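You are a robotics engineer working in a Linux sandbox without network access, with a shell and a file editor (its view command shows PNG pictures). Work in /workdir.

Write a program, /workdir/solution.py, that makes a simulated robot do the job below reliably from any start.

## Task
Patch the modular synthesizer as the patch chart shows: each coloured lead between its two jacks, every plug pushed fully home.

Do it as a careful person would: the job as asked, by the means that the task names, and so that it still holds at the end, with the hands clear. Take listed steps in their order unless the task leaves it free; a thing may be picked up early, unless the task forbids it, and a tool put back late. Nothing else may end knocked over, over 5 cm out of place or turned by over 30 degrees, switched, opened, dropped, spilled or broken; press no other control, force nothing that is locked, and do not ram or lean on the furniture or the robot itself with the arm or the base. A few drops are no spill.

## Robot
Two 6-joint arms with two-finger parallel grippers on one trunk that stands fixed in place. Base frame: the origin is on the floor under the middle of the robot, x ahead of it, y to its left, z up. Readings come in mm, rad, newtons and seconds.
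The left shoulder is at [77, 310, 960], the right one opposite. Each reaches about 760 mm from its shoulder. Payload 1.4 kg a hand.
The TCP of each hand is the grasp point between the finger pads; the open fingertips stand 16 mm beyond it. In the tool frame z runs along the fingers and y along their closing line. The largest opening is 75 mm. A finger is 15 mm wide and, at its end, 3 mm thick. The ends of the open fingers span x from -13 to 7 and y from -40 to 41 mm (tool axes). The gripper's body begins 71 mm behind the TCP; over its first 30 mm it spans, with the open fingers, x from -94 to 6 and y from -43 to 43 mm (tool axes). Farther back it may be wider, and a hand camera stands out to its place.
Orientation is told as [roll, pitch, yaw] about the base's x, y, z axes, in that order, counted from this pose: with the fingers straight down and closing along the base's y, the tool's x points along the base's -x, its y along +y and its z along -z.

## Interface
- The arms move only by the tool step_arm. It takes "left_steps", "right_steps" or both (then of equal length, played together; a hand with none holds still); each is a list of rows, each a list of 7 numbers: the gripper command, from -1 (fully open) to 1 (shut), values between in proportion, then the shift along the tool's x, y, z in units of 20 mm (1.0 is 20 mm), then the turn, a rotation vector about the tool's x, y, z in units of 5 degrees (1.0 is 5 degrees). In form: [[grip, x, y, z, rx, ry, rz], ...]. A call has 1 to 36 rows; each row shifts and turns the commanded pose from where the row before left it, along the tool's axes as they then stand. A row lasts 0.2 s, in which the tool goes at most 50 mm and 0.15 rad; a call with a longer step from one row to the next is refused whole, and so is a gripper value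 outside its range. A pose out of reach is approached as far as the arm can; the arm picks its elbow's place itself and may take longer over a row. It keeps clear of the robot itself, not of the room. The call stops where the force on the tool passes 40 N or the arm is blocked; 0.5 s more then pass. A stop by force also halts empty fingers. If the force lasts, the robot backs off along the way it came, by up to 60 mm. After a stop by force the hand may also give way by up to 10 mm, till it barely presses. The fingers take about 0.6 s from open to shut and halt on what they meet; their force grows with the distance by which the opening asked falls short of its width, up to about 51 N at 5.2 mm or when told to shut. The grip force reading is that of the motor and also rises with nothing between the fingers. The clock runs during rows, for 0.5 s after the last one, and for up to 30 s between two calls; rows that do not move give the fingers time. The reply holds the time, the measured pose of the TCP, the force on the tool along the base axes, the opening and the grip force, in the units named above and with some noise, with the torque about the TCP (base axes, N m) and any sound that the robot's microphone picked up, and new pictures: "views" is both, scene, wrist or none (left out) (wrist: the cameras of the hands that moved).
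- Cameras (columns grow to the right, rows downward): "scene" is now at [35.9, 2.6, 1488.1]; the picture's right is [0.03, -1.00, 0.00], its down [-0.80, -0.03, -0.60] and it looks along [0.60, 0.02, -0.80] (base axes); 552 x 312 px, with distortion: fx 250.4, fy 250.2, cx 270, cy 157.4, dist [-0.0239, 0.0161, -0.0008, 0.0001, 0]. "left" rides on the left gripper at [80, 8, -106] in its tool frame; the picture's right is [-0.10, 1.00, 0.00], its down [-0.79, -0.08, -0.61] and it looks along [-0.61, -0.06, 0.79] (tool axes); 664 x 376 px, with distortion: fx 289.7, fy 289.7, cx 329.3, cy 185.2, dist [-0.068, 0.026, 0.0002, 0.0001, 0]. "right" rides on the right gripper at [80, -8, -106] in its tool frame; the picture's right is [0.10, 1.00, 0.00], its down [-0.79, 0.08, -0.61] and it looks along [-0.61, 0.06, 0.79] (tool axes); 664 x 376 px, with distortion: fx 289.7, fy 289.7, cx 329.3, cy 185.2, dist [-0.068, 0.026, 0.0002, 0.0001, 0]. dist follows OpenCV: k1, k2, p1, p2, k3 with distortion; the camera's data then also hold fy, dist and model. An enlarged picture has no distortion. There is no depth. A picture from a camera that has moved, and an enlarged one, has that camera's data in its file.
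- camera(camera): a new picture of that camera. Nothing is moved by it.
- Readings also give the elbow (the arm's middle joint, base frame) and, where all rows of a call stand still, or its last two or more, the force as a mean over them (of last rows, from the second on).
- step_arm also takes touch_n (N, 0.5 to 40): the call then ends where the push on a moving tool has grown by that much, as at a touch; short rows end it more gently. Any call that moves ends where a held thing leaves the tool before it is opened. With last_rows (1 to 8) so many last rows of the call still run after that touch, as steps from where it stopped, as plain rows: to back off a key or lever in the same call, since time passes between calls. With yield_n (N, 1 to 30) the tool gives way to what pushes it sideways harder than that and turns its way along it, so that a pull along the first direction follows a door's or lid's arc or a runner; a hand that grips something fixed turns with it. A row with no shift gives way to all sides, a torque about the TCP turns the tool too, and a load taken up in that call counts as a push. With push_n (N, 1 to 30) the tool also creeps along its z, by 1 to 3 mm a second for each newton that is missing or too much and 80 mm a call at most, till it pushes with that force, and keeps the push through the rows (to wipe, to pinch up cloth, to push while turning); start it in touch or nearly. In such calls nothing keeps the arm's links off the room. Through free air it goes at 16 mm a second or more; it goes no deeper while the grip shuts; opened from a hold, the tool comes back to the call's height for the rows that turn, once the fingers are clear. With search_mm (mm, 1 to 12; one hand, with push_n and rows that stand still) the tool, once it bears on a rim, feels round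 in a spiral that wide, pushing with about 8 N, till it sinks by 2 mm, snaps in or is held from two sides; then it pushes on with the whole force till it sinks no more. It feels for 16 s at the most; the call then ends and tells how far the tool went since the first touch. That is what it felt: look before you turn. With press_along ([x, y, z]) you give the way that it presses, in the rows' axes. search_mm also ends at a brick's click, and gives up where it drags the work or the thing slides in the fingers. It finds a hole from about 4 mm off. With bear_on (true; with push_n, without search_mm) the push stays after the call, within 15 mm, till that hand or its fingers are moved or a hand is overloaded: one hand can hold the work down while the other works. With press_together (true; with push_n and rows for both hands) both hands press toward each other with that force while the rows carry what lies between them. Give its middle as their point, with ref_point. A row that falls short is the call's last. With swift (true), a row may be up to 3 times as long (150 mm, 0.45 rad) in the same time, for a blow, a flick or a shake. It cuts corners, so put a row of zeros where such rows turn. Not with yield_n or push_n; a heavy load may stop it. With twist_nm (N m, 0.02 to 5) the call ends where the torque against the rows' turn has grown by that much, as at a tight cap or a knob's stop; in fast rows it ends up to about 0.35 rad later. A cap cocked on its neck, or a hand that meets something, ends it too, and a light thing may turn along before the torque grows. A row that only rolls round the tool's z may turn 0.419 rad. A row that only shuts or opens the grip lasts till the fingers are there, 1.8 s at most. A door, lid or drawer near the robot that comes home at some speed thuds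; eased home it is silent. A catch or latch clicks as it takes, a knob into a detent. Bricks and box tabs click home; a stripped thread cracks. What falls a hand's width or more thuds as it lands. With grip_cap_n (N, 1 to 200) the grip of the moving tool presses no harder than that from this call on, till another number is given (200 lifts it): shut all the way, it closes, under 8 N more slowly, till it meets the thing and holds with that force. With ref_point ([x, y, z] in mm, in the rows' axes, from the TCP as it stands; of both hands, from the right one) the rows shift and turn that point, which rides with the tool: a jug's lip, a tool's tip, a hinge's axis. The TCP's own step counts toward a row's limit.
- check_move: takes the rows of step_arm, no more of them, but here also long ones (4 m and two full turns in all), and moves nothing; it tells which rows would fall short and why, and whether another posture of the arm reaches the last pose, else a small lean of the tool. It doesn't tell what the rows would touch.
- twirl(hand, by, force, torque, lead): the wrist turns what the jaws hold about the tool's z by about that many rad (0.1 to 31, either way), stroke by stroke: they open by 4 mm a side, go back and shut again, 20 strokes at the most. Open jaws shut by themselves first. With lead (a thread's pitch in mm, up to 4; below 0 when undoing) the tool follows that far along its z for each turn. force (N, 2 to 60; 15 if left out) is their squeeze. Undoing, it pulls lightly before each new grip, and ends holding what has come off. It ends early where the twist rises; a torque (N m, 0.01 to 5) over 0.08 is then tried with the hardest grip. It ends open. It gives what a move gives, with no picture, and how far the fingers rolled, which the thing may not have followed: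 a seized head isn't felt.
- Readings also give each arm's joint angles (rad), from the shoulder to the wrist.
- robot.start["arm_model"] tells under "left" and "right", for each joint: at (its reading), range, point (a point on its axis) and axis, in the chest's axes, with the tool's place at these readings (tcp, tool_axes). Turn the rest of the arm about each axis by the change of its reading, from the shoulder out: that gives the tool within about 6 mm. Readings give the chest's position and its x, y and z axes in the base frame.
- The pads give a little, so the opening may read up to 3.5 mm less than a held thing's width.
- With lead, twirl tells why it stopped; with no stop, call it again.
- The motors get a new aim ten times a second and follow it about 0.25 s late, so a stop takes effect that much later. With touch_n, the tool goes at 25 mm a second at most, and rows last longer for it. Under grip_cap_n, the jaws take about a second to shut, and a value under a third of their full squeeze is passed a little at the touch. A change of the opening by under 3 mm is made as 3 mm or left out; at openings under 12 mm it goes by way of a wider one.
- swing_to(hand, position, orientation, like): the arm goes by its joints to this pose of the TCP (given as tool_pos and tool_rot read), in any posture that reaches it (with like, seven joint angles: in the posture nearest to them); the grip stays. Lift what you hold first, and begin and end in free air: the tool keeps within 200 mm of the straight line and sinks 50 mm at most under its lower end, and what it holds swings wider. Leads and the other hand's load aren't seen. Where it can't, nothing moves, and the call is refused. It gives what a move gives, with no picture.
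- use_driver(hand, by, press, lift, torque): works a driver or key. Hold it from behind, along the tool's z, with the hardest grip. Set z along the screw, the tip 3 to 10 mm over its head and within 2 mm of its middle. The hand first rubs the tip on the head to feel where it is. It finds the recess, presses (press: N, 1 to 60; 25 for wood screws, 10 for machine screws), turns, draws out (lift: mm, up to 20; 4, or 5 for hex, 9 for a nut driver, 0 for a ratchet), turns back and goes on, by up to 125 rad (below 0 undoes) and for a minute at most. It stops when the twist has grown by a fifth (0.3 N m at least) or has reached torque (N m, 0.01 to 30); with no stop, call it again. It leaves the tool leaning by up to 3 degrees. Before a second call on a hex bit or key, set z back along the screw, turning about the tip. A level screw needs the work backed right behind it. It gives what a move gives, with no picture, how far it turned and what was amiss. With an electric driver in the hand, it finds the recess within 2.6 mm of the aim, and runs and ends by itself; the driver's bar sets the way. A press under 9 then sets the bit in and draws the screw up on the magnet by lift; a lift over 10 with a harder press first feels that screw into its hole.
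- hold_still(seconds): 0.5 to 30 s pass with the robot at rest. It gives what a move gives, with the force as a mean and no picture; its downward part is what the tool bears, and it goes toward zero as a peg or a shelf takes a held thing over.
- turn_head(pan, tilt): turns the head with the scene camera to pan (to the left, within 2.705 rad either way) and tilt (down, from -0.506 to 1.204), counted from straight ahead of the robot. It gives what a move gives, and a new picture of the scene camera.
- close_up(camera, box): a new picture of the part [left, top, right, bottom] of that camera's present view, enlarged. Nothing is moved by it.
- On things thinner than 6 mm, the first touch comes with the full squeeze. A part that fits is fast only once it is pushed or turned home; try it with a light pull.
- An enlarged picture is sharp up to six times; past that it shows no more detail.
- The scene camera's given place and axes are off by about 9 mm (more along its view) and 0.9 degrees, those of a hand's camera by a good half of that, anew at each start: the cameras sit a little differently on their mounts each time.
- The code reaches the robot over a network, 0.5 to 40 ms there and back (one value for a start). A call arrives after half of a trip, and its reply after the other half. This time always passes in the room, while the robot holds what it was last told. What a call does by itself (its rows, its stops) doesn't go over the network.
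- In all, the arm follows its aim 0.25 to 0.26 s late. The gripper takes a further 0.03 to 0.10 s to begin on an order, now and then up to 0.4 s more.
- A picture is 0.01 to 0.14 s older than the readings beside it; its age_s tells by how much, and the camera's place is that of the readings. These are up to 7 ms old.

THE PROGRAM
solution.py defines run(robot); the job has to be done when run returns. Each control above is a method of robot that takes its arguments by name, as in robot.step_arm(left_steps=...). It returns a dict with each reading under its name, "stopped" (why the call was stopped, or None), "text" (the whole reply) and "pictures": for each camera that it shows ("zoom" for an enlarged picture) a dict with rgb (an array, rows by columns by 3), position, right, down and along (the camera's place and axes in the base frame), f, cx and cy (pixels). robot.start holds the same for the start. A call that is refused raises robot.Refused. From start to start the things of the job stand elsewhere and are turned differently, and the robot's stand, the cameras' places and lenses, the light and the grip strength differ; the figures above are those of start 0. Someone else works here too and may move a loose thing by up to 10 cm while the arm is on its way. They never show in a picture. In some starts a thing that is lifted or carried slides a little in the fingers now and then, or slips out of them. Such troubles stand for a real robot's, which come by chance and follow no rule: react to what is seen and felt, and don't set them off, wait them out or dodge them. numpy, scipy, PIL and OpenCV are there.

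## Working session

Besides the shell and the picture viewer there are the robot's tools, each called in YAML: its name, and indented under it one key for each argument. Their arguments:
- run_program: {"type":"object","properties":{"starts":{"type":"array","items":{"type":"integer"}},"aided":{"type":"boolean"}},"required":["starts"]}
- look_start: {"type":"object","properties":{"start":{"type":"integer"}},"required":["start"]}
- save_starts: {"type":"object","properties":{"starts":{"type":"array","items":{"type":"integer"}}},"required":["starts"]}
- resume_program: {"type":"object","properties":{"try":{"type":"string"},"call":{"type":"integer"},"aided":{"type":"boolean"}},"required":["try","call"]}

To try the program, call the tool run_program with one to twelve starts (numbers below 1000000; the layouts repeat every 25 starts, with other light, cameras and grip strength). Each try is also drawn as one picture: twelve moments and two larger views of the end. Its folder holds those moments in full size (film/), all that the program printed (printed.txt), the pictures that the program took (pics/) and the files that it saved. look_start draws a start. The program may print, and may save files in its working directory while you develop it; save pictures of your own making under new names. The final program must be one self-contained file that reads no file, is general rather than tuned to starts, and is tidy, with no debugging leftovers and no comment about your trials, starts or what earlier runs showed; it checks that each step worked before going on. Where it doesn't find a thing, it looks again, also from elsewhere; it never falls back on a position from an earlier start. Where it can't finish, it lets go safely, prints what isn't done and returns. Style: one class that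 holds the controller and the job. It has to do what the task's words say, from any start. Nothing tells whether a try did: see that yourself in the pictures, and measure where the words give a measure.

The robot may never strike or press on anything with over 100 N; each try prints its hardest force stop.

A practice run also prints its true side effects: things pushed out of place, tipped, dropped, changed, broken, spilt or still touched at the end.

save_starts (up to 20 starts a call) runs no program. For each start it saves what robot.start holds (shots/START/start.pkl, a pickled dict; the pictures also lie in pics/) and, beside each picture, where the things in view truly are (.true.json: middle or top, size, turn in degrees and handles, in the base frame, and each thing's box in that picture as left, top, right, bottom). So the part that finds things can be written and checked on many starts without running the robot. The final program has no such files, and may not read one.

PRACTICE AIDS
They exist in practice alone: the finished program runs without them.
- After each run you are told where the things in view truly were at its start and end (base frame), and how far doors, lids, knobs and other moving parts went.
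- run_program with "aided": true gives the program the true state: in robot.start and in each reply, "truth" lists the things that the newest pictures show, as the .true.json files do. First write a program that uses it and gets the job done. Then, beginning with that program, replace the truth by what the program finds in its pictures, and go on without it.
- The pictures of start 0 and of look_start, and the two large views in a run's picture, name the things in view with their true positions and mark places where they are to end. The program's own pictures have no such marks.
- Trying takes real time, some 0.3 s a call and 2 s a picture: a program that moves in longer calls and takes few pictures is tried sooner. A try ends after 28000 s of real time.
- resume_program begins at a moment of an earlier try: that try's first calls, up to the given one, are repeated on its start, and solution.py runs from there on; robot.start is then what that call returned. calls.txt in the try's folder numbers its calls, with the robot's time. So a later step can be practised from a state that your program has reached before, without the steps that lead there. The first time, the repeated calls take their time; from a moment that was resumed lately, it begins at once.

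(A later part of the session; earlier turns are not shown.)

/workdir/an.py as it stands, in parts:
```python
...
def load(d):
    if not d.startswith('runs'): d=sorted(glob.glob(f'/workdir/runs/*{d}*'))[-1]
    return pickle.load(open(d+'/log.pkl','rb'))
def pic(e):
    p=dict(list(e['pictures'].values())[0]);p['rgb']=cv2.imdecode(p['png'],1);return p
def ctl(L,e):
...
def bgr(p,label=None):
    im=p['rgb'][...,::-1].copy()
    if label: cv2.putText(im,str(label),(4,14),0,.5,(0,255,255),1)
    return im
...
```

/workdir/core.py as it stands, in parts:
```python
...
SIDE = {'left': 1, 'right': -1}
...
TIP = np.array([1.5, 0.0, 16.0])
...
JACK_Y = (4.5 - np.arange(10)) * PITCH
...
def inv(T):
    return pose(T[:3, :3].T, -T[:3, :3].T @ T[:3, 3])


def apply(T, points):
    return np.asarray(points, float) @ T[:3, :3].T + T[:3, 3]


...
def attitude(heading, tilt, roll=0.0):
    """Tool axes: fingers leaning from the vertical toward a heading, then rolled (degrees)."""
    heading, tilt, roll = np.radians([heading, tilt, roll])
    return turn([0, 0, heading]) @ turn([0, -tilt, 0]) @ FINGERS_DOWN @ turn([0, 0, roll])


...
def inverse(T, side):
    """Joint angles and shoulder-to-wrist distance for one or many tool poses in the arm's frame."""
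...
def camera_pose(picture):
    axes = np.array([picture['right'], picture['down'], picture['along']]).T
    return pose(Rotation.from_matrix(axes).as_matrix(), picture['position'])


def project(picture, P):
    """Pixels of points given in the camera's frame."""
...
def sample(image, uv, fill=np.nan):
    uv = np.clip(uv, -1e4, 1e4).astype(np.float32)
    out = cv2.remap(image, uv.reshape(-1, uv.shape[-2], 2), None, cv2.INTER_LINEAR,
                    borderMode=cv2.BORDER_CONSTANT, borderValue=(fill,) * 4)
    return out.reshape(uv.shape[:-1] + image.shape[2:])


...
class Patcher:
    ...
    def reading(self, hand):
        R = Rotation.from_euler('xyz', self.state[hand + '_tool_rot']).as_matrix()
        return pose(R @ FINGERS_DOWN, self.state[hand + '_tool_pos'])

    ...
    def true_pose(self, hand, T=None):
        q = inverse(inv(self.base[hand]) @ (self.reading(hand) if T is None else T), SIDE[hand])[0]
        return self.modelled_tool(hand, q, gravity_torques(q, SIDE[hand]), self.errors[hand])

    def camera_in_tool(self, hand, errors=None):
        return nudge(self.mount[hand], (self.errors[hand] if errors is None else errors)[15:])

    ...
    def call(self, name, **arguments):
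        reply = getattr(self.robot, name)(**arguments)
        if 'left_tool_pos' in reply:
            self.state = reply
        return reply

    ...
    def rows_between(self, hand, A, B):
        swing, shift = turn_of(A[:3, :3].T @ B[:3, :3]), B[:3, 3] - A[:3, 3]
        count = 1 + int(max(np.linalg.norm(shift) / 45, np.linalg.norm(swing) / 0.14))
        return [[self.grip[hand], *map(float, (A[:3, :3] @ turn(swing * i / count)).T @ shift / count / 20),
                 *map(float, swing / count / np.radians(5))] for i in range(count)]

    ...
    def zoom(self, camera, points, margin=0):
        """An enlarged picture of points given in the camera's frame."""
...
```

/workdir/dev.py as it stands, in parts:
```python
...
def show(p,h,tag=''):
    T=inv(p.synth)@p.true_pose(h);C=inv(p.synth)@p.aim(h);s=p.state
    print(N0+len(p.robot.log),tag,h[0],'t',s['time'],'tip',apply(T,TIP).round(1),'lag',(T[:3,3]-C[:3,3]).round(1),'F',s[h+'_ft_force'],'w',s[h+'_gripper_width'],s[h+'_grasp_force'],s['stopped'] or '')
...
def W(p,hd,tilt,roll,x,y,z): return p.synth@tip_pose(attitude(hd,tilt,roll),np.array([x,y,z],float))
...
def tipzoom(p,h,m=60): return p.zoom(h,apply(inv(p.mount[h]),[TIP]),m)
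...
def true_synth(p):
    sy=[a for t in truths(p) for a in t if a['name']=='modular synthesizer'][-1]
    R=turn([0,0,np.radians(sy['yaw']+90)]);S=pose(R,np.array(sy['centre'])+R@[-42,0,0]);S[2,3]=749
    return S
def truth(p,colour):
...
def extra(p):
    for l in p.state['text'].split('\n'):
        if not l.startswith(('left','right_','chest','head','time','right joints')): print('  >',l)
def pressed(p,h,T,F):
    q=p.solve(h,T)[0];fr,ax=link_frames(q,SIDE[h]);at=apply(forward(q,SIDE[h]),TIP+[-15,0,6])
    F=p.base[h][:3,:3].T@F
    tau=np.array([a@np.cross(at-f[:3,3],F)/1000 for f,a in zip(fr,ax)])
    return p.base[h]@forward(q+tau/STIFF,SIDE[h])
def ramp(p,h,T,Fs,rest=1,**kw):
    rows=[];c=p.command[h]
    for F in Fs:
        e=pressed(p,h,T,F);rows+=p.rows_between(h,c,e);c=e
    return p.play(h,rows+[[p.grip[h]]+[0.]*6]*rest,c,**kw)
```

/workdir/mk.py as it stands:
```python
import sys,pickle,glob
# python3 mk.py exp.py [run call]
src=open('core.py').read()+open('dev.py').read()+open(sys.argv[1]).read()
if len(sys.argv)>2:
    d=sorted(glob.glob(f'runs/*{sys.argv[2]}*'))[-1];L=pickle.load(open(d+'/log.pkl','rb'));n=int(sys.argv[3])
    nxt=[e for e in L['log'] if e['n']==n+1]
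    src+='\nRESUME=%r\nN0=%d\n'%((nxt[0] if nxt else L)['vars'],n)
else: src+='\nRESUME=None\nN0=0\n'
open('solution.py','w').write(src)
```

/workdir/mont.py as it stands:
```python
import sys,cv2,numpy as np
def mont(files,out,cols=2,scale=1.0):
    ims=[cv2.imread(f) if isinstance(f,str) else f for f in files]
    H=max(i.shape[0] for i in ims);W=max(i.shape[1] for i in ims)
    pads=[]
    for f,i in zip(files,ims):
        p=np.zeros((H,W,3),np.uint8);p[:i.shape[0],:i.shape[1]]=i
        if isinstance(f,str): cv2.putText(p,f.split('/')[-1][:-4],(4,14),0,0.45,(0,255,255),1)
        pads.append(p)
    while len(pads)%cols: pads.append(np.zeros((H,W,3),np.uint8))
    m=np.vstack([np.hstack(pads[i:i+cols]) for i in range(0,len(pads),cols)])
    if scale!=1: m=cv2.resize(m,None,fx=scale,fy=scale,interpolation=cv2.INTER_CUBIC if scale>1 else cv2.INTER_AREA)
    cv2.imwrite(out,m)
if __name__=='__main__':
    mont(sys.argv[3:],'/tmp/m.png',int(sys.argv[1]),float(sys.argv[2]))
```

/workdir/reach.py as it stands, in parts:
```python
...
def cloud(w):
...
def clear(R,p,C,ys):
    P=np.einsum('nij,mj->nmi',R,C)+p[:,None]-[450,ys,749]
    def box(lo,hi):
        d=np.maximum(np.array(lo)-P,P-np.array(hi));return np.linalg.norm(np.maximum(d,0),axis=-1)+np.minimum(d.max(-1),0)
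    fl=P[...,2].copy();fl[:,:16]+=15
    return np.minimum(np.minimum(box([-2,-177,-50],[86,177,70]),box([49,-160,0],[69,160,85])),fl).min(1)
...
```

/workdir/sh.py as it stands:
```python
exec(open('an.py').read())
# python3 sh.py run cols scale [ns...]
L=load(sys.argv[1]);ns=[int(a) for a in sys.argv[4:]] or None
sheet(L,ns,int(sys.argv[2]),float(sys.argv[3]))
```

```bash
cd /workdir && cat runs/014*/printed.txt | grep -v '^green\|stops so far\|-236' | head -32; python3 sh.py 014 3 0.7 $(seq 102 130)
```

```text
102 ramp l t 94.1 tip [22.6  8.7 71.7] lag [0. 0. 0.] F [2.4, -1.8, 0.8] w 0.0 34.7 stopped in row 10 (left hand): the arm was blocked (hand on something outside); the commanded pose is now the measured one
   dq [0. 0. 0. 0. 0. 0.] None None
  > stopped in row 10 (left hand): the arm was blocked (hand on something outside); the commanded pose is now the measured one
103 ramp l t 95.5 tip [17.7 11.7 67.9] lag [ 59.2 -33.9  61.3] F [5.0, -1.7, 12.3] w 0.0 34.7 
   dq [0.01 0.08 0.05 0.16 0.01 0.01] None None
104 N13 l t 96.9 tip [26.5  6.4 74.3] lag [0. 0. 0.] F [0.5, 0.4, 0.0] w 0.0 35.2 stopped in row 2 (left hand): the arm was blocked (hand on something outside); the commanded pose is now the measured one
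   dq [0. 0. 0. 0. 0. 0.] None None
  > stopped in row 2 (left hand): the arm was blocked (hand on something outside); the commanded pose is now the measured one
105 N15 l t 99.0 tip [24.5  7.6 73.3] lag [0. 0. 0.] F [1.0, -0.5, 0.3] w 0.0 34.5 stopped in row 5 (left hand): the arm was blocked (hand on something outside); the commanded pose is now the measured one
   dq [0. 0. 0. 0. 0. 0.] None None
  > stopped in row 5 (left hand): the arm was blocked (hand on something outside); the commanded pose is now the measured one
106 N17 l t 101.0 tip [21.5  9.6 72.1] lag [0. 0. 0.] F [2.8, -0.4, 1.7] w 0.0 34.3 stopped in row 5 (left hand): the arm was blocked (hand on something outside); the commanded pose is now the measured one
   dq [0. 0. 0. 0. 0. 0.] None None
  > stopped in row 5 (left hand): the arm was blocked (hand on something outside); the commanded pose is now the measured one
107 N19 l t 103.0 tip [21.3  9.7 72.1] lag [0. 0. 0.] F [0.4, 0.4, 0.4] w 0.0 35.0 stopped in row 5 (left hand): the arm was blocked (hand on something outside); the commanded pose is now the measured one
   dq [0. 0. 0. 0. 0. 0.] None None
  > stopped in row 5 (left hand): the arm was blocked (hand on something outside); the commanded pose is now the measured one
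108  r t 104.6 tip [-23.1 -82.5  33. ] lag [-79.4 -12.8 -56. ] F [-6.2, 3.0, 1.6] w 11.1 51.0 
   dq [-0.03 -0.02 -0.06 -0.25  0.09  0.  ] None None
109 F14 r t 105.5 tip [-22.6 -82.1  33. ] lag [-90.8 -13.3 -67.9] F [-11.5, -2.0, -0.1] w 11.1 51.5 
   dq [-0.03 -0.02 -0.07 -0.29  0.11  0.01] None None
110 F16 r t 106.5 tip [-21.9 -81.8  33.7] lag [-101.5  -13.4  -79.6] F [-14.6, -1.1, -3.1] w 11.1 51.1 
   dq [-0.04 -0.03 -0.07 -0.34  0.13  0.01] None None
111 F18 r t 107.9 tip [-11.6 -87.   31.3] lag [0. 0. 0.] F [-0.5, -0.9, -1.3] w 11.1 50.8 stopped in row 2 (right hand): the arm was blocked; the commanded pose is now the measured one
   dq [0. 0. 0. 0. 0. 0.] None None
  > stopped in row 2 (right hand): the arm was blocked; the commanded pose is now the measured one
  plug [-124.04 -225.62   -1.  ] hd 87.0 tilt 82
  plug [-16.32 -81.06  34.  ] hd 0.0 tilt 90
112 holder l t 107.9 tip [20.8 10.6 72.3] lag [-0.5  0.9  0.3] F [-0.3, -0.7, 0.7] w 0.0 34.5 stopped in row 2 (right hand): the arm was blocked; the commanded pose is now the measured one
   dq [ 0.    0.    0.   -0.01 -0.   -0.  ] None None
  > stopped in row 2 (right hand): the arm was blocked; the commanded pose is now the measured one
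  plug [-124.04 -225.62   -1.  ] hd 87.0 tilt 82
```

View /tmp/m.png

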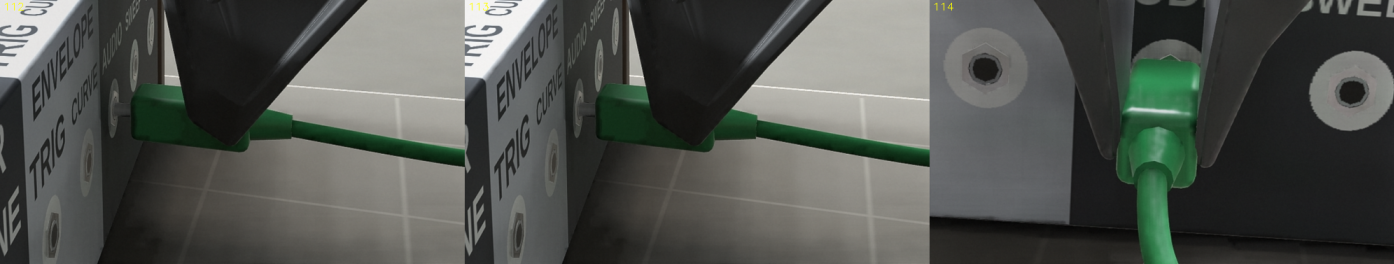

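```bash
cd /workdir && cat > /tmp/a.py <<'E'
exec(open('an.py').read())
for r in ('012','013','014'):
    L=load(r);t=L['start']['time']
    for e in L['log']:
        if e['name']=='step_arm':
            k=[k for k in e['kw'] if k.endswith('steps')][0];R=np.array(e['kw'][k])
            if e['stopped'] or 0: print(r,e['n'],len(R),(np.linalg.norm(R[:,1:4],axis=1)*20).round(0),round(e['state']['time']-t,1),e['stopped'][:60])
        t=e['state']['time']
E
python3 /tmp/a.py
```

```text
012 92 3 [27.  0.  0.] 1.7 stopped in row 3 (right hand): the arm was blocked; the comm
013 99 2 [34.  0.] 1.5 stopped in row 2 (left hand): the arm was blocked (hand on s
013 108 3 [39.  0.  0.] 1.7 stopped in row 3 (right hand): the arm was blocked; the comm
014 102 10 [4. 8. 8. 8. 8. 8. 8. 8. 8. 0.] 3.2 stopped in row 10 (left hand): the arm was blocked (hand on 
014 104 2 [17.  0.] 1.4 stopped in row 2 (left hand): the arm was blocked (hand on s
014 105 5 [34. 34. 34. 34.  0.] 2.1 stopped in row 5 (left hand): the arm was blocked (hand on s
014 106 5 [37. 37. 37. 37.  0.] 2.0 stopped in row 5 (left hand): the arm was blocked (hand on s
014 107 5 [40. 40. 40. 40.  0.] 2.0 stopped in row 5 (left hand): the arm was blocked (hand on s
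014 111 2 [17.  0.] 1.4 stopped in row 2 (right hand): the arm was blocked; the comm
```

```bash
cd /workdir && cat >> dev.py <<'E'
def stroke(p,h,T,F,g,U,G,hold=3):
    n=int(np.ceil(max(np.linalg.norm(F)/4.5,np.linalg.norm(G)/4.5)))
    up=list(np.arange(1,n+1)/n);down=list(np.arange(n-1,-1,-1)/n)
    a=[0]+up+[1]*hold+down+[0];b=up+[1]*(hold+2)+down
    kw={}
    for hand,P,V,s in ((h,T,F,a),(g,U,G,b)):
        c=p.command[hand];rows=[]
        for f in s:
            e=pressed(p,hand,P,V*f);r=p.rows_between(hand,c,e);assert len(r)==1,r;rows+=r;c=e
        kw[hand+'_steps']=rows;p.command[hand]=c
    r=p.call('step_arm',**kw)
    if r['stopped'] or 'out of reach' in r['text']:
        for hand in SIDE: p.command[hand]=p.reading(hand)
        return False
    return True
E
cat > e12.py <<'E'
def job(p):
    h='right';y=JACK_Y[7];X=p.synth[:3,0];Z=np.array([0,0,1.])
    def sh(t='',h=h):
        show(p,h,t);extra(p)
    def see(): p.zoom('left',apply(inv(p.true_pose('left')@p.camera_in_tool('left'))@p.synth,[(-15,y,30)]),40);truth(p,'green');print(true_synth(p)[:3,3])
    g='left'
    U=W(p,-60,38,0,22,y+90,69)
    ramp(p,g,U,[Z*0],rest=0)
    D=-Z-X*.25
    for F,N in ((18,18),(22,22),(26,24),(30,26)):
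        x=apply(inv(p.synth)@p.true_pose(h),TIP)[0]
        if x>-10: break
        T=W(p,0,30,0,max(x,-24),y+.5,32)
        ok=stroke(p,h,T,X*F,g,U,D*N);sh(f'F{F}');sh('holder',g);see()
        if not ok: break
    tipzoom(p,h,40)
E
python3 mk.py e12.py 013 98
```

```text
(no output)
```

resume_program:
  try: "013_start0"
  call: 98
  aided: true

```text
start 0: the program ran to its end; ended at 106 s after 13 calls; force stops 0; side effects: patch case is still touched; patch green b is still touched; picture: runs/015_start0/film.png
truly, at the start (base frame, mm): red patch lead middle [625.0, 25.0, 752.0]; patch plug middle [710.0, 47.0, 755.0], turned -90.0 degrees; patch plug middle [710.0, 3.0, 755.0], turned -90.0 degrees; yellow patch lead middle [625.0, 115.0, 752.0]; patch plug middle [710.0, 137.0, 755.0], turned -90.0 degrees; patch plug middle [710.0, 93.0, 755.0], turned -90.0 degrees; green patch lead middle [625.0, -155.0, 752.0]; patch plug middle [710.0, -133.0, 755.0], turned -90.0 degrees; patch plug middle [710.0, -177.0, 755.0], turned -90.0 degrees; blue patch lead middle [625.0, -65.0, 752.0]; patch plug middle [710.0, -43.0, 755.0], turned -90.0 degrees; patch plug middle [710.0, -87.0, 755.0], turned -90.0 degrees; modular synthesizer middle [492.0, -20.0, 791.0], turned -90.0 degrees; synthesizer work board middle [535.0, -20.0, 744.0], turned -90.0 degrees
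truly, at the end (base frame, mm): patch plug middle [711.0, 47.0, 755.0], turned -90.0 degrees; patch plug middle [711.0, 3.0, 755.0], turned -90.0 degrees; green patch lead middle [357.0, -148.0, 762.0]; patch plug middle [348.0, -256.0, 748.0], turned 179.0 degrees; patch plug middle [444.0, -104.0, 783.0], turned -90.0 degrees; patch plug middle [711.0, -43.0, 755.0], turned -90.0 degrees; patch plug middle [711.0, -87.0, 755.0], turned -90.0 degrees; modular synthesizer middle [496.0, -20.0, 791.0], turned -88.0 degrees; synthesizer work board middle [535.0, -20.0, 744.0], turned -90.0 degrees
103 F18 r t 95.8 tip [-25.7 -82.7  32.4] lag [-1.6 -0.5  0.5] F [-6.0, -3.3, 0.2] w 11.1 50.8 
103 holder l t 95.8 tip [22.6  7.5 71.4] lag [ 0.6 -0.1  2.4] F [-6.4, 5.9, -0.5] w 0.0 34.9 
green [[-133.0, -107.0, 6.0], [-138.0, -121.0, 8.0], [-103.0, -212.0, 2.0], [-41.0, -82.0, 36.0]]
  plug [-102. -236.   -1.] hd -87.0 tilt 82
  plug [-18. -83.  35.] hd 0.0 tilt 88
[451. -20. 749.]
105 F22 r t 99.8 tip [-23.6 -84.1  32.4] lag [ 0.4 -1.9  0.4] F [1.6, 1.8, -0.1] w 11.1 50.8 
105 holder l t 99.8 tip [23.5  8.3 71.1] lag [1.5 0.9 2.1] F [-7.6, 4.3, 1.5] w 0.0 34.4 
green [[-131.0, -107.0, 5.0], [-137.0, -120.0, 7.0], [-102.0, -212.0, 2.0], [-39.0, -83.0, 35.0]]
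  plug [-101. -236.   -1.] hd -87.0 tilt 82
  plug [-15. -83.  35.] hd 0.0 tilt 88
[450. -20. 749.]
107 F26 r t 103.8 tip [-17.6 -83.1  32.2] lag [ 5.8 -1.1  0.1] F [4.9, 0.9, -3.4] w 11.1 51.0 
  > heard: snap
107 holder l t 103.8 tip [24.3  8.4 71.1] lag [2.3 1.  2.1] F [-5.0, 2.6, 0.0] w 0.0 34.4 
  > heard: snap
green [[-128.0, -102.0, 5.0], [-108.0, -209.0, 2.0], [-108.0, -209.0, 2.0], [-35.0, -82.0, 35.0]]
  plug [-108.1  -233.42   -1.  ] hd 89.0 tilt 82
  plug [-11.44 -82.08  34.  ] hd 0.0 tilt 89
[452.01 -20.73 749.  ]
109 F30 r t 106.4 tip [-13.6 -85.5  32.6] lag [0. 0. 0.] F [-5.8, -2.8, 0.3] w 11.1 50.3 stopped in row 10 (right hand): the arm was blocked; the commanded pose is now the measured one
  > stops so far: 1
  > stopped in row 10 (right hand): the arm was blocked; the commanded pose is now the measured one
109 holder l t 106.4 tip [27.   4.1 72.7] lag [0. 0. 0.] F [-2.0, 1.5, 2.3] w 0.0 34.6 stopped in row 10 (right hand): the arm was blocked; the commanded pose is now the measured one
  > stops so far: 1
  > stopped in row 10 (right hand): the arm was blocked; the commanded pose is now the measured one
green [[-130.0, -99.0, 6.0], [-137.0, -112.0, 8.0], [-113.0, -207.0, 2.0], [-36.0, -81.0, 35.0]]
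  plug [-114.15 -230.69   -1.  ] hd 89.0 tilt 82
  plug [-12.9  -82.13  34.  ] hd 0.0 tilt 88
[454.03 -21.47 749.  ]
```

```bash
cd /workdir && cat runs/015*/printed.txt | grep -v '^green\|stops so far\|-236' | head -12; python3 sh.py 015 3 0.7 $(seq 102 130)
```

```text
103 F18 r t 95.8 tip [-25.7 -82.7  32.4] lag [-1.6 -0.5  0.5] F [-6.0, -3.3, 0.2] w 11.1 50.8 
103 holder l t 95.8 tip [22.6  7.5 71.4] lag [ 0.6 -0.1  2.4] F [-6.4, 5.9, -0.5] w 0.0 34.9 
  plug [-18. -83.  35.] hd 0.0 tilt 88
[451. -20. 749.]
105 F22 r t 99.8 tip [-23.6 -84.1  32.4] lag [ 0.4 -1.9  0.4] F [1.6, 1.8, -0.1] w 11.1 50.8 
105 holder l t 99.8 tip [23.5  8.3 71.1] lag [1.5 0.9 2.1] F [-7.6, 4.3, 1.5] w 0.0 34.4 
  plug [-15. -83.  35.] hd 0.0 tilt 88
[450. -20. 749.]
107 F26 r t 103.8 tip [-17.6 -83.1  32.2] lag [ 5.8 -1.1  0.1] F [4.9, 0.9, -3.4] w 11.1 51.0 
  > heard: snap
107 holder l t 103.8 tip [24.3  8.4 71.1] lag [2.3 1.  2.1] F [-5.0, 2.6, 0.0] w 0.0 34.4 
  > heard: snap
```

View /tmp/m.png

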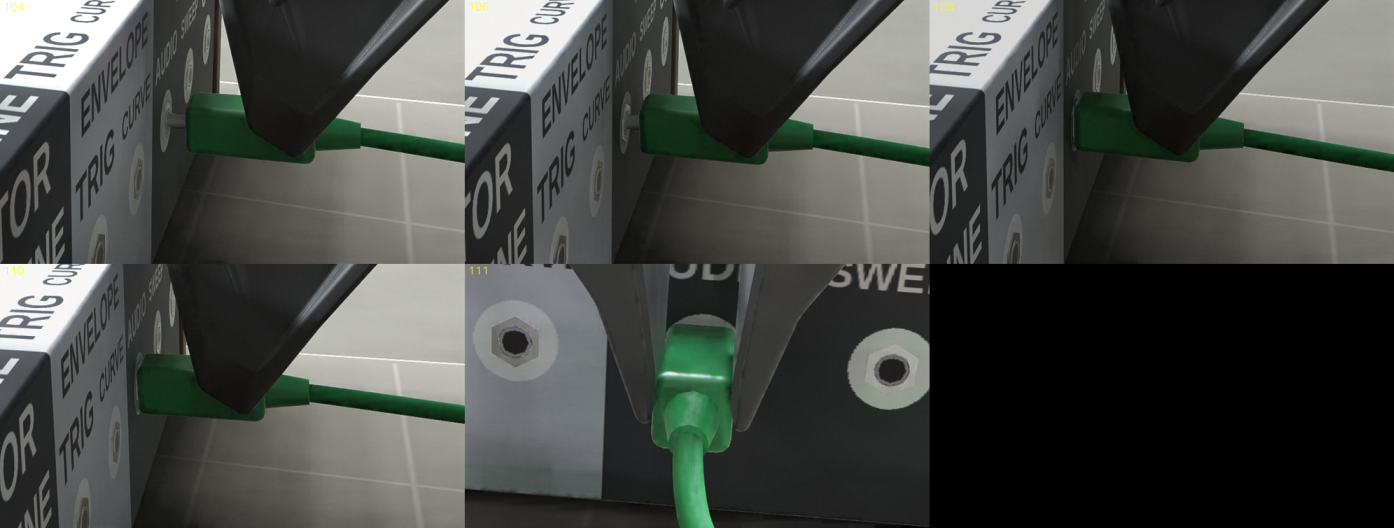

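```bash
cd /workdir
cat > /tmp/a.py <<'E'
exec(open('an.py').read())
from reach import cloud,clear
G=np.array([(y,t,r) for y in range(-20,101,8) for t in range(6,58,3) for r in range(-180,180,8)]);R=np.array([attitude(*g) for g in G]);C=cloud(24)
lim=np.array([[-2.58,3.02],[-1.53,2.05],[.4,3.05],[-1.53,1.53],[.035,3.1],[-2.05,2.05]])
inc=np.degrees(np.arcsin(abs(R[:,2,1])))
for ys,yc in ((-20,-65),(30,-15),(80,35),(80,-55),(30,-105)):
  print('synth',ys,'lead',yc)
  for x,dy,u in ((126,0,90),(132,-15,135),(145,-22,0),(160,-22,0),(175,-22,0),(190,-22,0),(205,-22,0),(220,-22,0),(132,15,45)):
    p=np.array([450+x,yc+dy,752])-R@TIP
    T=np.tile(np.eye(4),(len(R),1,1));T[:,:3,:3]=R;T[:,:3,3]=p-[60,-300,960]
    q,D=inverse(T,-1)
    ok=(D<506)&((q>lim[:,0]+.1)&(q<lim[:,1]-.1)).all(1)
    cl=np.full(len(R),-99.);cl[ok]=clear(R[ok],p[ok],C,ys)
    ang=np.degrees(np.arcsin(np.clip(abs(R[:,:,1]@[np.cos(np.radians(u)),np.sin(np.radians(u)),0])/np.hypot(R[:,0,1],R[:,1,1]),0,1)))
    out=[]
    for mc,ma in ((8,35),(8,55),(13,55)):
        m=ok&(cl>mc)&(ang<ma)
        if m.any(): i=np.flatnonzero(m)[inc[m].argmin()];out.append(f'{G[i]} cl {cl[i]:.0f} inc {inc[i]:.0f} sk {ang[i]:.0f}')
        else: out.append('-')
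    print('  ',x,dy,' | '.join(out))
E
python3 /tmp/a.py
```

```text
synth -20 lead -65
   126 0 - | - | -
   132 -15 [20 18 36] cl 9 inc 10 sk 30 | [20 21 28] cl 8 inc 10 sk 39 | [44 21 52] cl 14 inc 16 sk 39
   145 -22 [ 4 21 28] cl 8 inc 10 sk 22 | [ 4 21 28] cl 8 inc 10 sk 22 | [28 21 52] cl 14 inc 16 sk 22
   160 -22 [28 24 60] cl 10 inc 21 sk 30 | [12 18 68] cl 10 inc 17 sk 55 | [36 21 84] cl 13 inc 21 sk 48
   175 -22 - | [36 24 84] cl 10 inc 24 sk 47 | [ 52  30 100] cl 13 inc 29 sk 50
   190 -22 - | [12 27 68] cl 9 inc 25 sk 54 | -
   205 -22 - | [52 42 -4] cl 12 inc 3 sk 55 | [52 45 -4] cl 14 inc 3 sk 55
   220 -22 - | [52 45 -4] cl 22 inc 3 sk 55 | [52 45 -4] cl 22 inc 3 sk 55
   132 15 - | [20 21 28] cl 8 inc 10 sk 51 | -
synth 30 lead -15
   126 0 - | - | -
   132 -15 [44 24 60] cl 9 inc 21 sk 31 | [44 24 60] cl 9 inc 21 sk 31 | -
   145 -22 [28 24 52] cl 8 inc 19 sk 21 | [28 24 52] cl 8 inc 19 sk 21 | -
   160 -22 [36 27 68] cl 11 inc 25 sk 30 | [36 24 84] cl 10 inc 24 sk 47 | [ 60  33 108] cl 13 inc 31 sk 51
   175 -22 - | [ 52  33 100] cl 10 inc 32 sk 50 | -
   190 -22 - | - | -
   205 -22 - | [52 45 -4] cl 14 inc 3 sk 55 | [52 45 -4] cl 14 inc 3 sk 55
   220 -22 - | [52 48 -4] cl 13 inc 3 sk 55 | -
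   132 15 - | - | -
synth 80 lead 35
   126 0 - | - | -
   132 -15 - | - | -
   145 -22 - | [ 68  42 100] cl 10 inc 41 sk 35 | -
   160 -22 - | [ 60  36 108] cl 12 inc 34 sk 52 | -
   175 -22 - | - | -
   190 -22 - | - | -
   205 -22 - | [52 48 -4] cl 13 inc 3 sk 55 | -
   220 -22 - | - | -
   132 15 - | - | -
synth 80 lead -55
   126 0 [92 48  4] cl 9 inc 3 sk 1 | [92 48  4] cl 9 inc 3 sk 1 | [ 76  33 108] cl 15 inc 31 sk 55
   132 -15 [ 92  39 -12] cl 8 inc 8 sk 34 | [12 21  4] cl 9 inc 1 sk 53 | [92 45 -4] cl 13 inc 3 sk 40
   145 -22 [20 24 -4] cl 8 inc 2 sk 24 | [20 24 -4] cl 8 inc 2 sk 24 | [44 27 20] cl 13 inc 9 sk 26
   160 -22 [20 27 -4] cl 10 inc 2 sk 24 | [20 27 -4] cl 10 inc 2 sk 24 | [28 27 -4] cl 17 inc 2 sk 32
   175 -22 [20 30 -4] cl 11 inc 2 sk 23 | [20 30 -4] cl 11 inc 2 sk 23 | [28 30 -4] cl 27 inc 2 sk 31
   190 -22 [20 33 -4] cl 11 inc 2 sk 23 | [20 33 -4] cl 11 inc 2 sk 23 | [28 33 -4] cl 27 inc 2 sk 31
   205 -22 [20 36 -4] cl 10 inc 2 sk 23 | [20 36 -4] cl 10 inc 2 sk 23 | [28 36 -4] cl 28 inc 2 sk 31
   220 -22 [20 39 -4] cl 11 inc 3 sk 23 | [20 39 -4] cl 11 inc 3 sk 23 | [28 39 -4] cl 29 inc 3 sk 31
   132 15 [52 27 36] cl 9 inc 15 sk 26 | [52 27 36] cl 9 inc 15 sk 26 | [60 30 52] cl 14 inc 23 sk 33
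synth 30 lead -105
   126 0 [92 48  4] cl 9 inc 3 sk 1 | [92 48  4] cl 9 inc 3 sk 1 | [ 76  33 108] cl 15 inc 31 sk 55
   132 -15 [-12  18   4] cl 10 inc 1 sk 29 | [  84    9 -180] cl 8 inc 0 sk 51 | [-12  18  -4] cl 14 inc 1 sk 37
   145 -22 [ 4 21  4] cl 9 inc 1 sk 0 | [52 21  4] cl 9 inc 1 sk 48 | [28 21  4] cl 14 inc 1 sk 24
   160 -22 [20 24 -4] cl 8 inc 2 sk 24 | [20 24 -4] cl 8 inc 2 sk 24 | [28 24 -4] cl 20 inc 2 sk 32
   175 -22 [20 27 -4] cl 10 inc 2 sk 24 | [20 27 -4] cl 10 inc 2 sk 24 | [28 27 -4] cl 27 inc 2 sk 32
   190 -22 [20 30 -4] cl 11 inc 2 sk 23 | [20 30 -4] cl 11 inc 2 sk 23 | [28 30 -4] cl 28 inc 2 sk 31
   205 -22 [20 33 -4] cl 11 inc 2 sk 23 | [20 33 -4] cl 11 inc 2 sk 23 | [28 33 -4] cl 27 inc 2 sk 31
   220 -22 [20 36 -4] cl 10 inc 2 sk 23 | [20 36 -4] cl 10 inc 2 sk 23 | [28 36 -4] cl 29 inc 2 sk 31
   132 15 [36 21 20] cl 10 inc 7 sk 28 | [12 18 20] cl 13 inc 6 sk 52 | [20 18 28] cl 14 inc 8 sk 52
```

```bash
cd /workdir && cat > /tmp/a.py <<'E'
exec(open('an.py').read())
import json
ims=[]
for s in range(25):
    d=pickle.load(open(f'shots/{s}/start.pkl','rb'));p=d['pictures']['scene'];C=camera_pose(p)
    y,x=np.meshgrid(np.arange(750,-750,-4.5),np.arange(1150,250,-4.5))
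    im=sample(p['rgb'],project(p,apply(inv(C),np.stack([x,y,0*x+745],-1))),0)[...,::-1].copy()
    for X in (450,700): cv2.line(im,(0,int((1150-X)/4.5)),(8,int((1150-X)/4.5)),(0,0,255),1)
    cv2.putText(im,str(s),(4,14),0,.5,(0,255,255),1);ims.append(im)
mont(ims,'/tmp/m.png',5,1)
E
python3 /tmp/a.py
```

```text
(no output)
```

View /tmp/m.png

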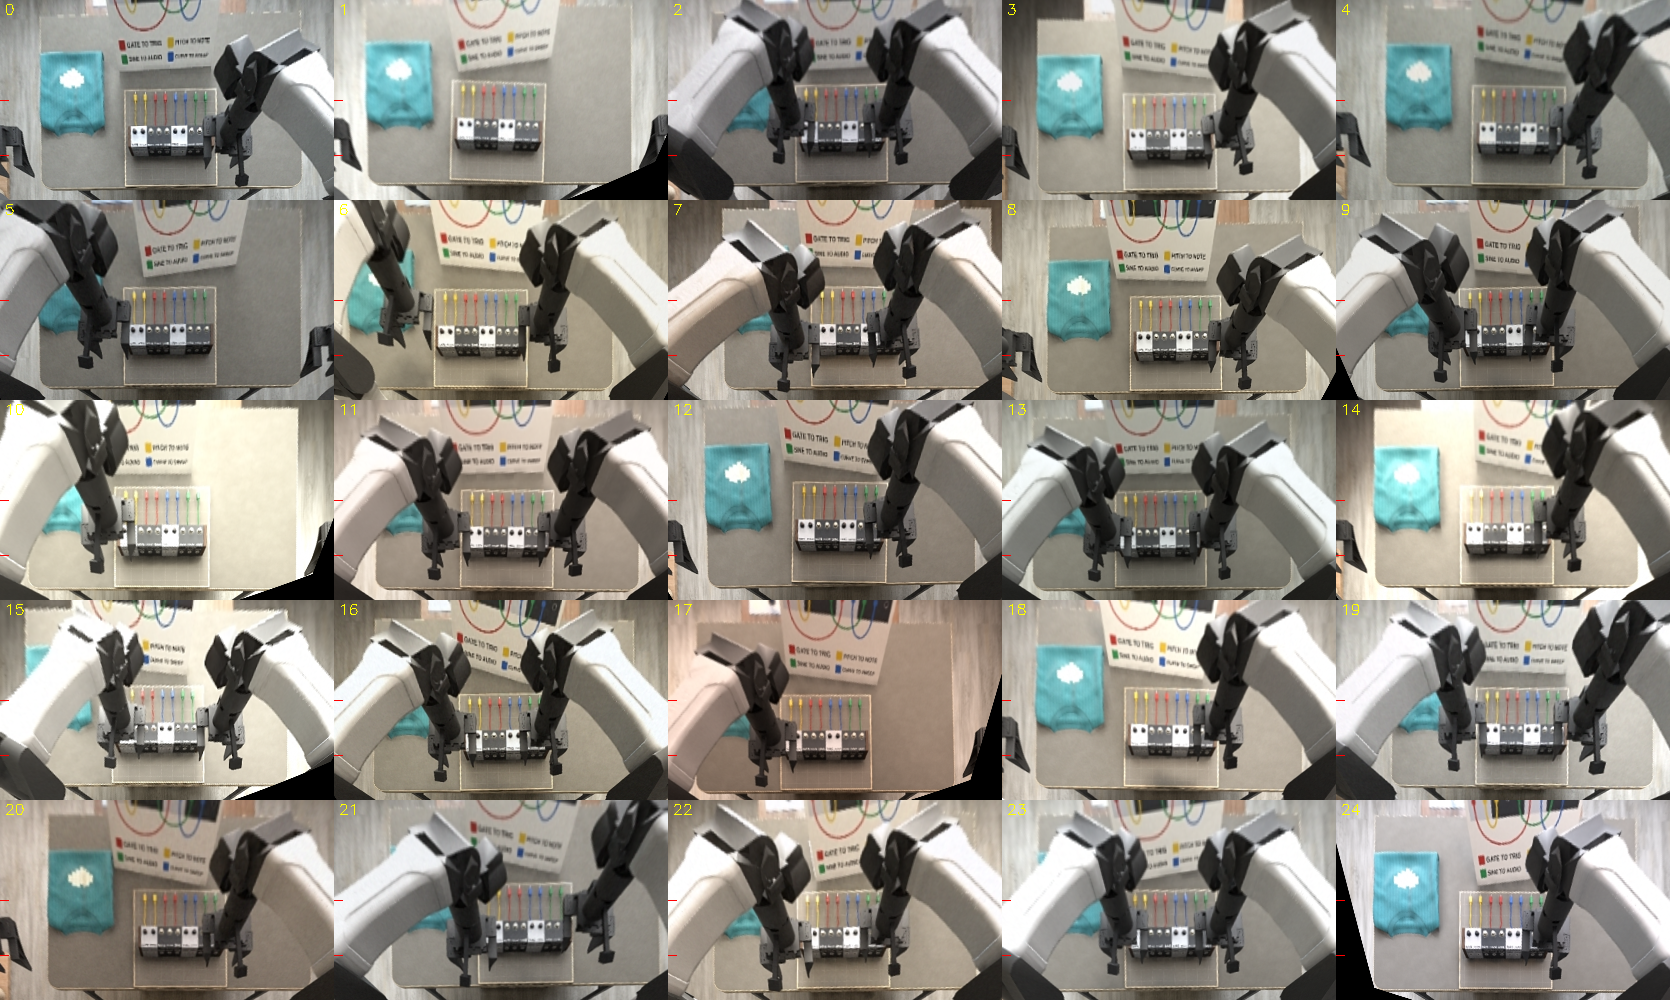

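```bash
cd /workdir && cat > /tmp/a.py <<'E'
exec(open('an.py').read())
ims=[]
for s in (1,6,10,15,21,23):
    L=load(f'007_start{s}')
    es=[e for e in L['log'] if e['name']=='close_up' and e['kw']['camera']=='scene']
    print(s,[(e['n'],pic(e)['rgb'].shape,round(pic(e)['f'])) for e in es])
    ims+=[bgr(pic(e),f"{s} {e['n']}") for e in es[1:3]]
mont(ims,'/tmp/m.png',4,.85)
E
python3 /tmp/a.py
```

```text
1 [(4, (315, 552, 3), 1088), (5, (315, 552, 3), 917), (6, (315, 552, 3), 743)]
6 [(4, (315, 552, 3), 1080), (5, (315, 552, 3), 897), (6, (315, 552, 3), 717)]
10 [(4, (315, 552, 3), 1082), (5, (315, 552, 3), 882), (6, (315, 552, 3), 707)]
15 [(4, (315, 552, 3), 1088), (5, (315, 552, 3), 917), (6, (315, 552, 3), 743)]
21 [(4, (315, 552, 3), 1097), (5, (315, 552, 3), 880), (6, (315, 552, 3), 714)]
23 [(4, (315, 552, 3), 1077), (5, (315, 552, 3), 905), (6, (315, 552, 3), 714)]
```

View /tmp/m.png

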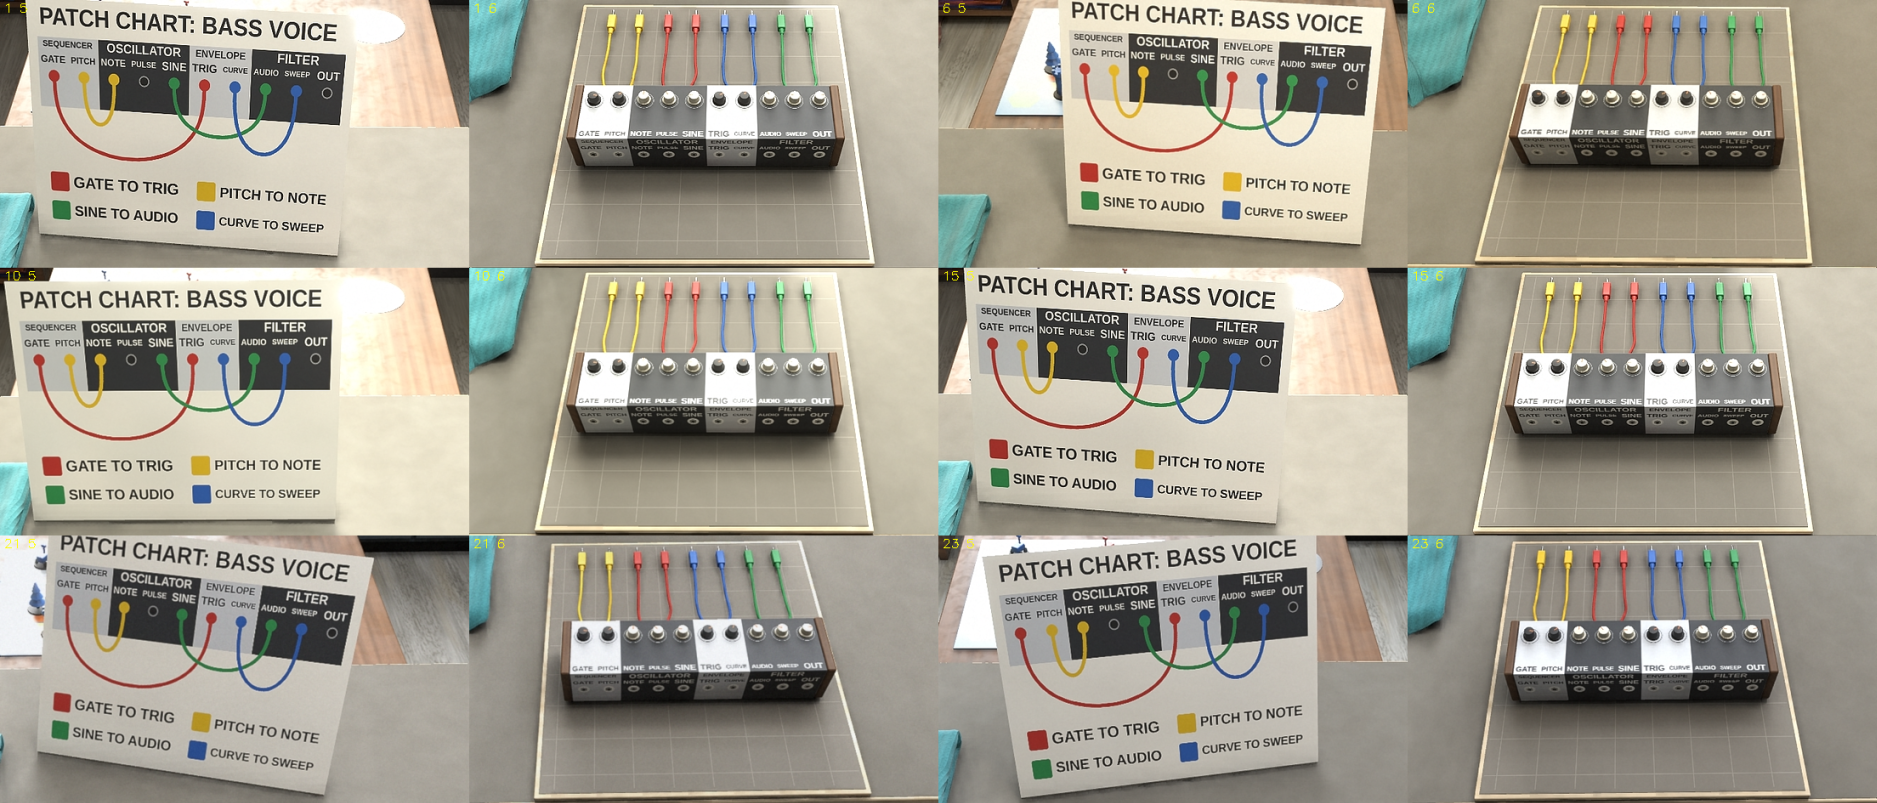

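```bash
cd /workdir && cat > v2.py <<'E'
HUES = {'red': 2, 'yellow': 46, 'green': 138, 'blue': 218}


def colours(picture):
    """Hue in degrees, chroma and value, after balancing on the picture's grey parts."""
    if 'hue' not in picture:
        rgb = cv2.GaussianBlur(picture['rgb'].astype(np.float32), (0, 0), 0.6)
        lit = rgb[(rgb.max(2) > 50) & (rgb.max(2) < 240)]
        tint = lit / lit.mean(1, keepdims=True)
        white = np.median(tint, 0)
        for _ in range(2):
            spread = np.abs(tint - white).max(1)
            white = np.median(tint[spread <= np.median(spread)], 0)
        hue, saturation, value = cv2.split(cv2.cvtColor(rgb / white, cv2.COLOR_RGB2HSV))
        picture['hue'] = hue, saturation * value, value
    return picture['hue']
E
cat > /tmp/a.py <<'E'
exec(open('an.py').read());exec(open('v2.py').read())
def hist(p,t):
    h,c,v=colours(p);m=(c/(v+15)>.35)
    H=np.histogram((h[m]+30)%360,72,(0,360))[0]
    pk=[i for i in range(72) if H[i]>25 and H[i]==H[max(i-2,0):i+3].max()]
    print(t,' '.join(f'{np.median(((h[m]+30)%360-30)[abs((h[m]+30)%360-i*5-2.5)<8]):.0f}({H[i]},s{np.percentile((c/(v+15))[m][abs((h[m]+30)%360-i*5-2.5)<8],70):.2f})' for i in pk))
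for s in (1,6,10,15,21,23):
    L=load(f'007_start{s}')
    for e in L['log']:
        if e['n'] in (5,6): hist(pic(e),(s,e['n']))
for r,ns in (('008',(34,36,38)),('010',(58,62,69,76,77)),('015',(111,))):
    for e in load(r)['log']:
        if e['n'] in ns: hist(pic(e),(r,e['n']))
for s in (2,5,10,13,14,17,20):
    d=pickle.load(open(f'shots/{s}/start.pkl','rb'))
    for c in ('left','right'): hist(d['pictures'][c],(s,c))
E
python3 /tmp/a.py
```

```text
(1, 5) 2(1683,s0.63) 25(68,s0.39) 48(1318,s0.72) 140(660,s0.53) 191(2352,s0.42) 220(1030,s0.64)
(1, 6) 1(530,s0.48) 52(328,s0.48) 143(273,s0.40) 192(5995,s0.47) 221(701,s0.52)
(6, 5) 3(1514,s0.62) 26(241,s0.38) 48(1233,s0.71) 140(640,s0.52) 192(4030,s0.43) 221(1775,s0.59)
(6, 6) 2(687,s0.52) 54(352,s0.46) 142(269,s0.45) 193(8119,s0.47) 221(761,s0.57)
(10, 5) 3(1606,s0.61) 25(63,s0.36) 47(1335,s0.71) 140(697,s0.53) 191(2133,s0.42) 221(1428,s0.63)
(10, 6) 1(454,s0.46) 31(101,s0.41) 56(193,s0.42) 143(210,s0.38) 192(6357,s0.46) 221(525,s0.50)
(15, 5) 2(1683,s0.63) 25(68,s0.39) 48(1318,s0.72) 140(660,s0.53) 191(2352,s0.42) 220(1030,s0.64)
(15, 6) 1(530,s0.48) 52(328,s0.48) 143(273,s0.40) 192(5995,s0.47) 221(701,s0.52)
(21, 5) 2(1292,s0.59) 20(34,s0.52) 47(1214,s0.70) 141(764,s0.53) 191(37,s0.41) 221(1421,s0.61)
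(21, 6) 1(505,s0.48) 52(322,s0.46) 142(245,s0.40) 192(2694,s0.47) 221(742,s0.52)
(23, 5) 2(1591,s0.61) 47(1333,s0.70) 140(793,s0.52) 193(1543,s0.44) 221(1284,s0.63)
(23, 6) 1(481,s0.51) 48(805,s0.54) 143(329,s0.42) 193(5026,s0.48) 222(777,s0.55)
('008', 34) 1(2477,s0.57) 33(575,s0.38) 47(1760,s0.60) 142(1324,s0.51) 192(3621,s0.46) 221(2748,s0.61) 269(313,s0.37)
('008', 36) 1(683,s0.52) 31(1062,s0.44) 47(1124,s0.64) 86(55,s0.42) 142(209,s0.46) 189(63,s0.42) 221(1114,s0.57)
('008', 38) 1(1148,s0.54) 15(520,s0.63) 33(578,s0.38) 47(1327,s0.56) 141(860,s0.52) 192(4801,s0.44) 221(1347,s0.57) 269(323,s0.38)
('010', 58) 143(1397,s0.53)
('010', 62) 142(6442,s0.50)
('010', 69) 144(4311,s0.50)
('010', 76) 146(10015,s0.53)
('010', 77) 141(1702,s0.52)
('015', 111) 140(9625,s0.53)
(2, 'left') -21(98,s0.45) 2(483,s0.52) 18(380,s0.60) 74(43,s0.55) 89(35,s0.42) 144(156,s0.42) 193(5490,s0.45) 222(215,s0.56)
(2, 'right') 1(244,s0.53) 16(192,s0.52) 35(204,s0.55) 90(42,s0.45) 142(135,s0.51) 194(7410,s0.43) 222(308,s0.50)
(5, 'left') -17(106,s0.46) 3(325,s0.51) 19(258,s0.57) 34(915,s0.49) 83(174,s0.46) 139(103,s0.41) 193(8204,s0.46) 222(245,s0.52) 264(106,s0.41)
(5, 'right') -18(197,s0.46) 3(458,s0.54) 19(233,s0.53) 34(756,s0.50) 83(235,s0.46) 140(137,s0.43) 140(137,s0.42) 193(2406,s0.43) 211(44,s0.40) 261(31,s0.39)
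(10, 'left') -16(156,s0.45) 16(431,s0.60) 36(740,s0.48) 81(242,s0.48) 193(3795,s0.45) 221(164,s0.56)
(10, 'right') -17(314,s0.46) 4(570,s0.54) 24(545,s0.47) 47(307,s0.62) 81(98,s0.50) 138(174,s0.41) 191(985,s0.42)
(13, 'left') -20(107,s0.44) 3(444,s0.51) 18(487,s0.63) 48(240,s0.50) 87(84,s0.43) 141(120,s0.43) 193(5645,s0.45) 222(226,s0.56)
(13, 'right') -23(61,s0.42) -0(50,s0.49) 17(290,s0.59) 36(230,s0.51) 84(125,s0.46) 194(5862,s0.42) 222(321,s0.54)
(14, 'left') 3(43,s0.38) 27(318,s0.39) 49(114,s0.69) 81(86,s0.49) 141(64,s0.46) 193(10134,s0.44) 221(338,s0.55)
(14, 'right') 14(368,s0.58) 36(503,s0.49) 81(128,s0.48) 140(62,s0.51) 193(5617,s0.42) 220(113,s0.43)
(17, 'left') -20(164,s0.46) 1(458,s0.50) 17(376,s0.62) 34(244,s0.52) 87(102,s0.46) 147(27,s0.37) 193(5437,s0.45) 222(235,s0.60)
(17, 'right') -18(134,s0.46) 3(601,s0.55) 32(1217,s0.48) 82(254,s0.46) 140(216,s0.43) 192(1702,s0.43) 223(31,s0.47) 261(83,s0.39)
(20, 'left') 4(165,s0.49) 27(1491,s0.39) 46(263,s0.51) 137(73,s0.48) 193(7212,s0.45) 222(408,s0.53)
(20, 'right') -22(171,s0.44) -1(229,s0.46) 17(202,s0.58) 36(228,s0.53) 86(174,s0.46) 194(8835,s0.43) 222(380,s0.55)
```

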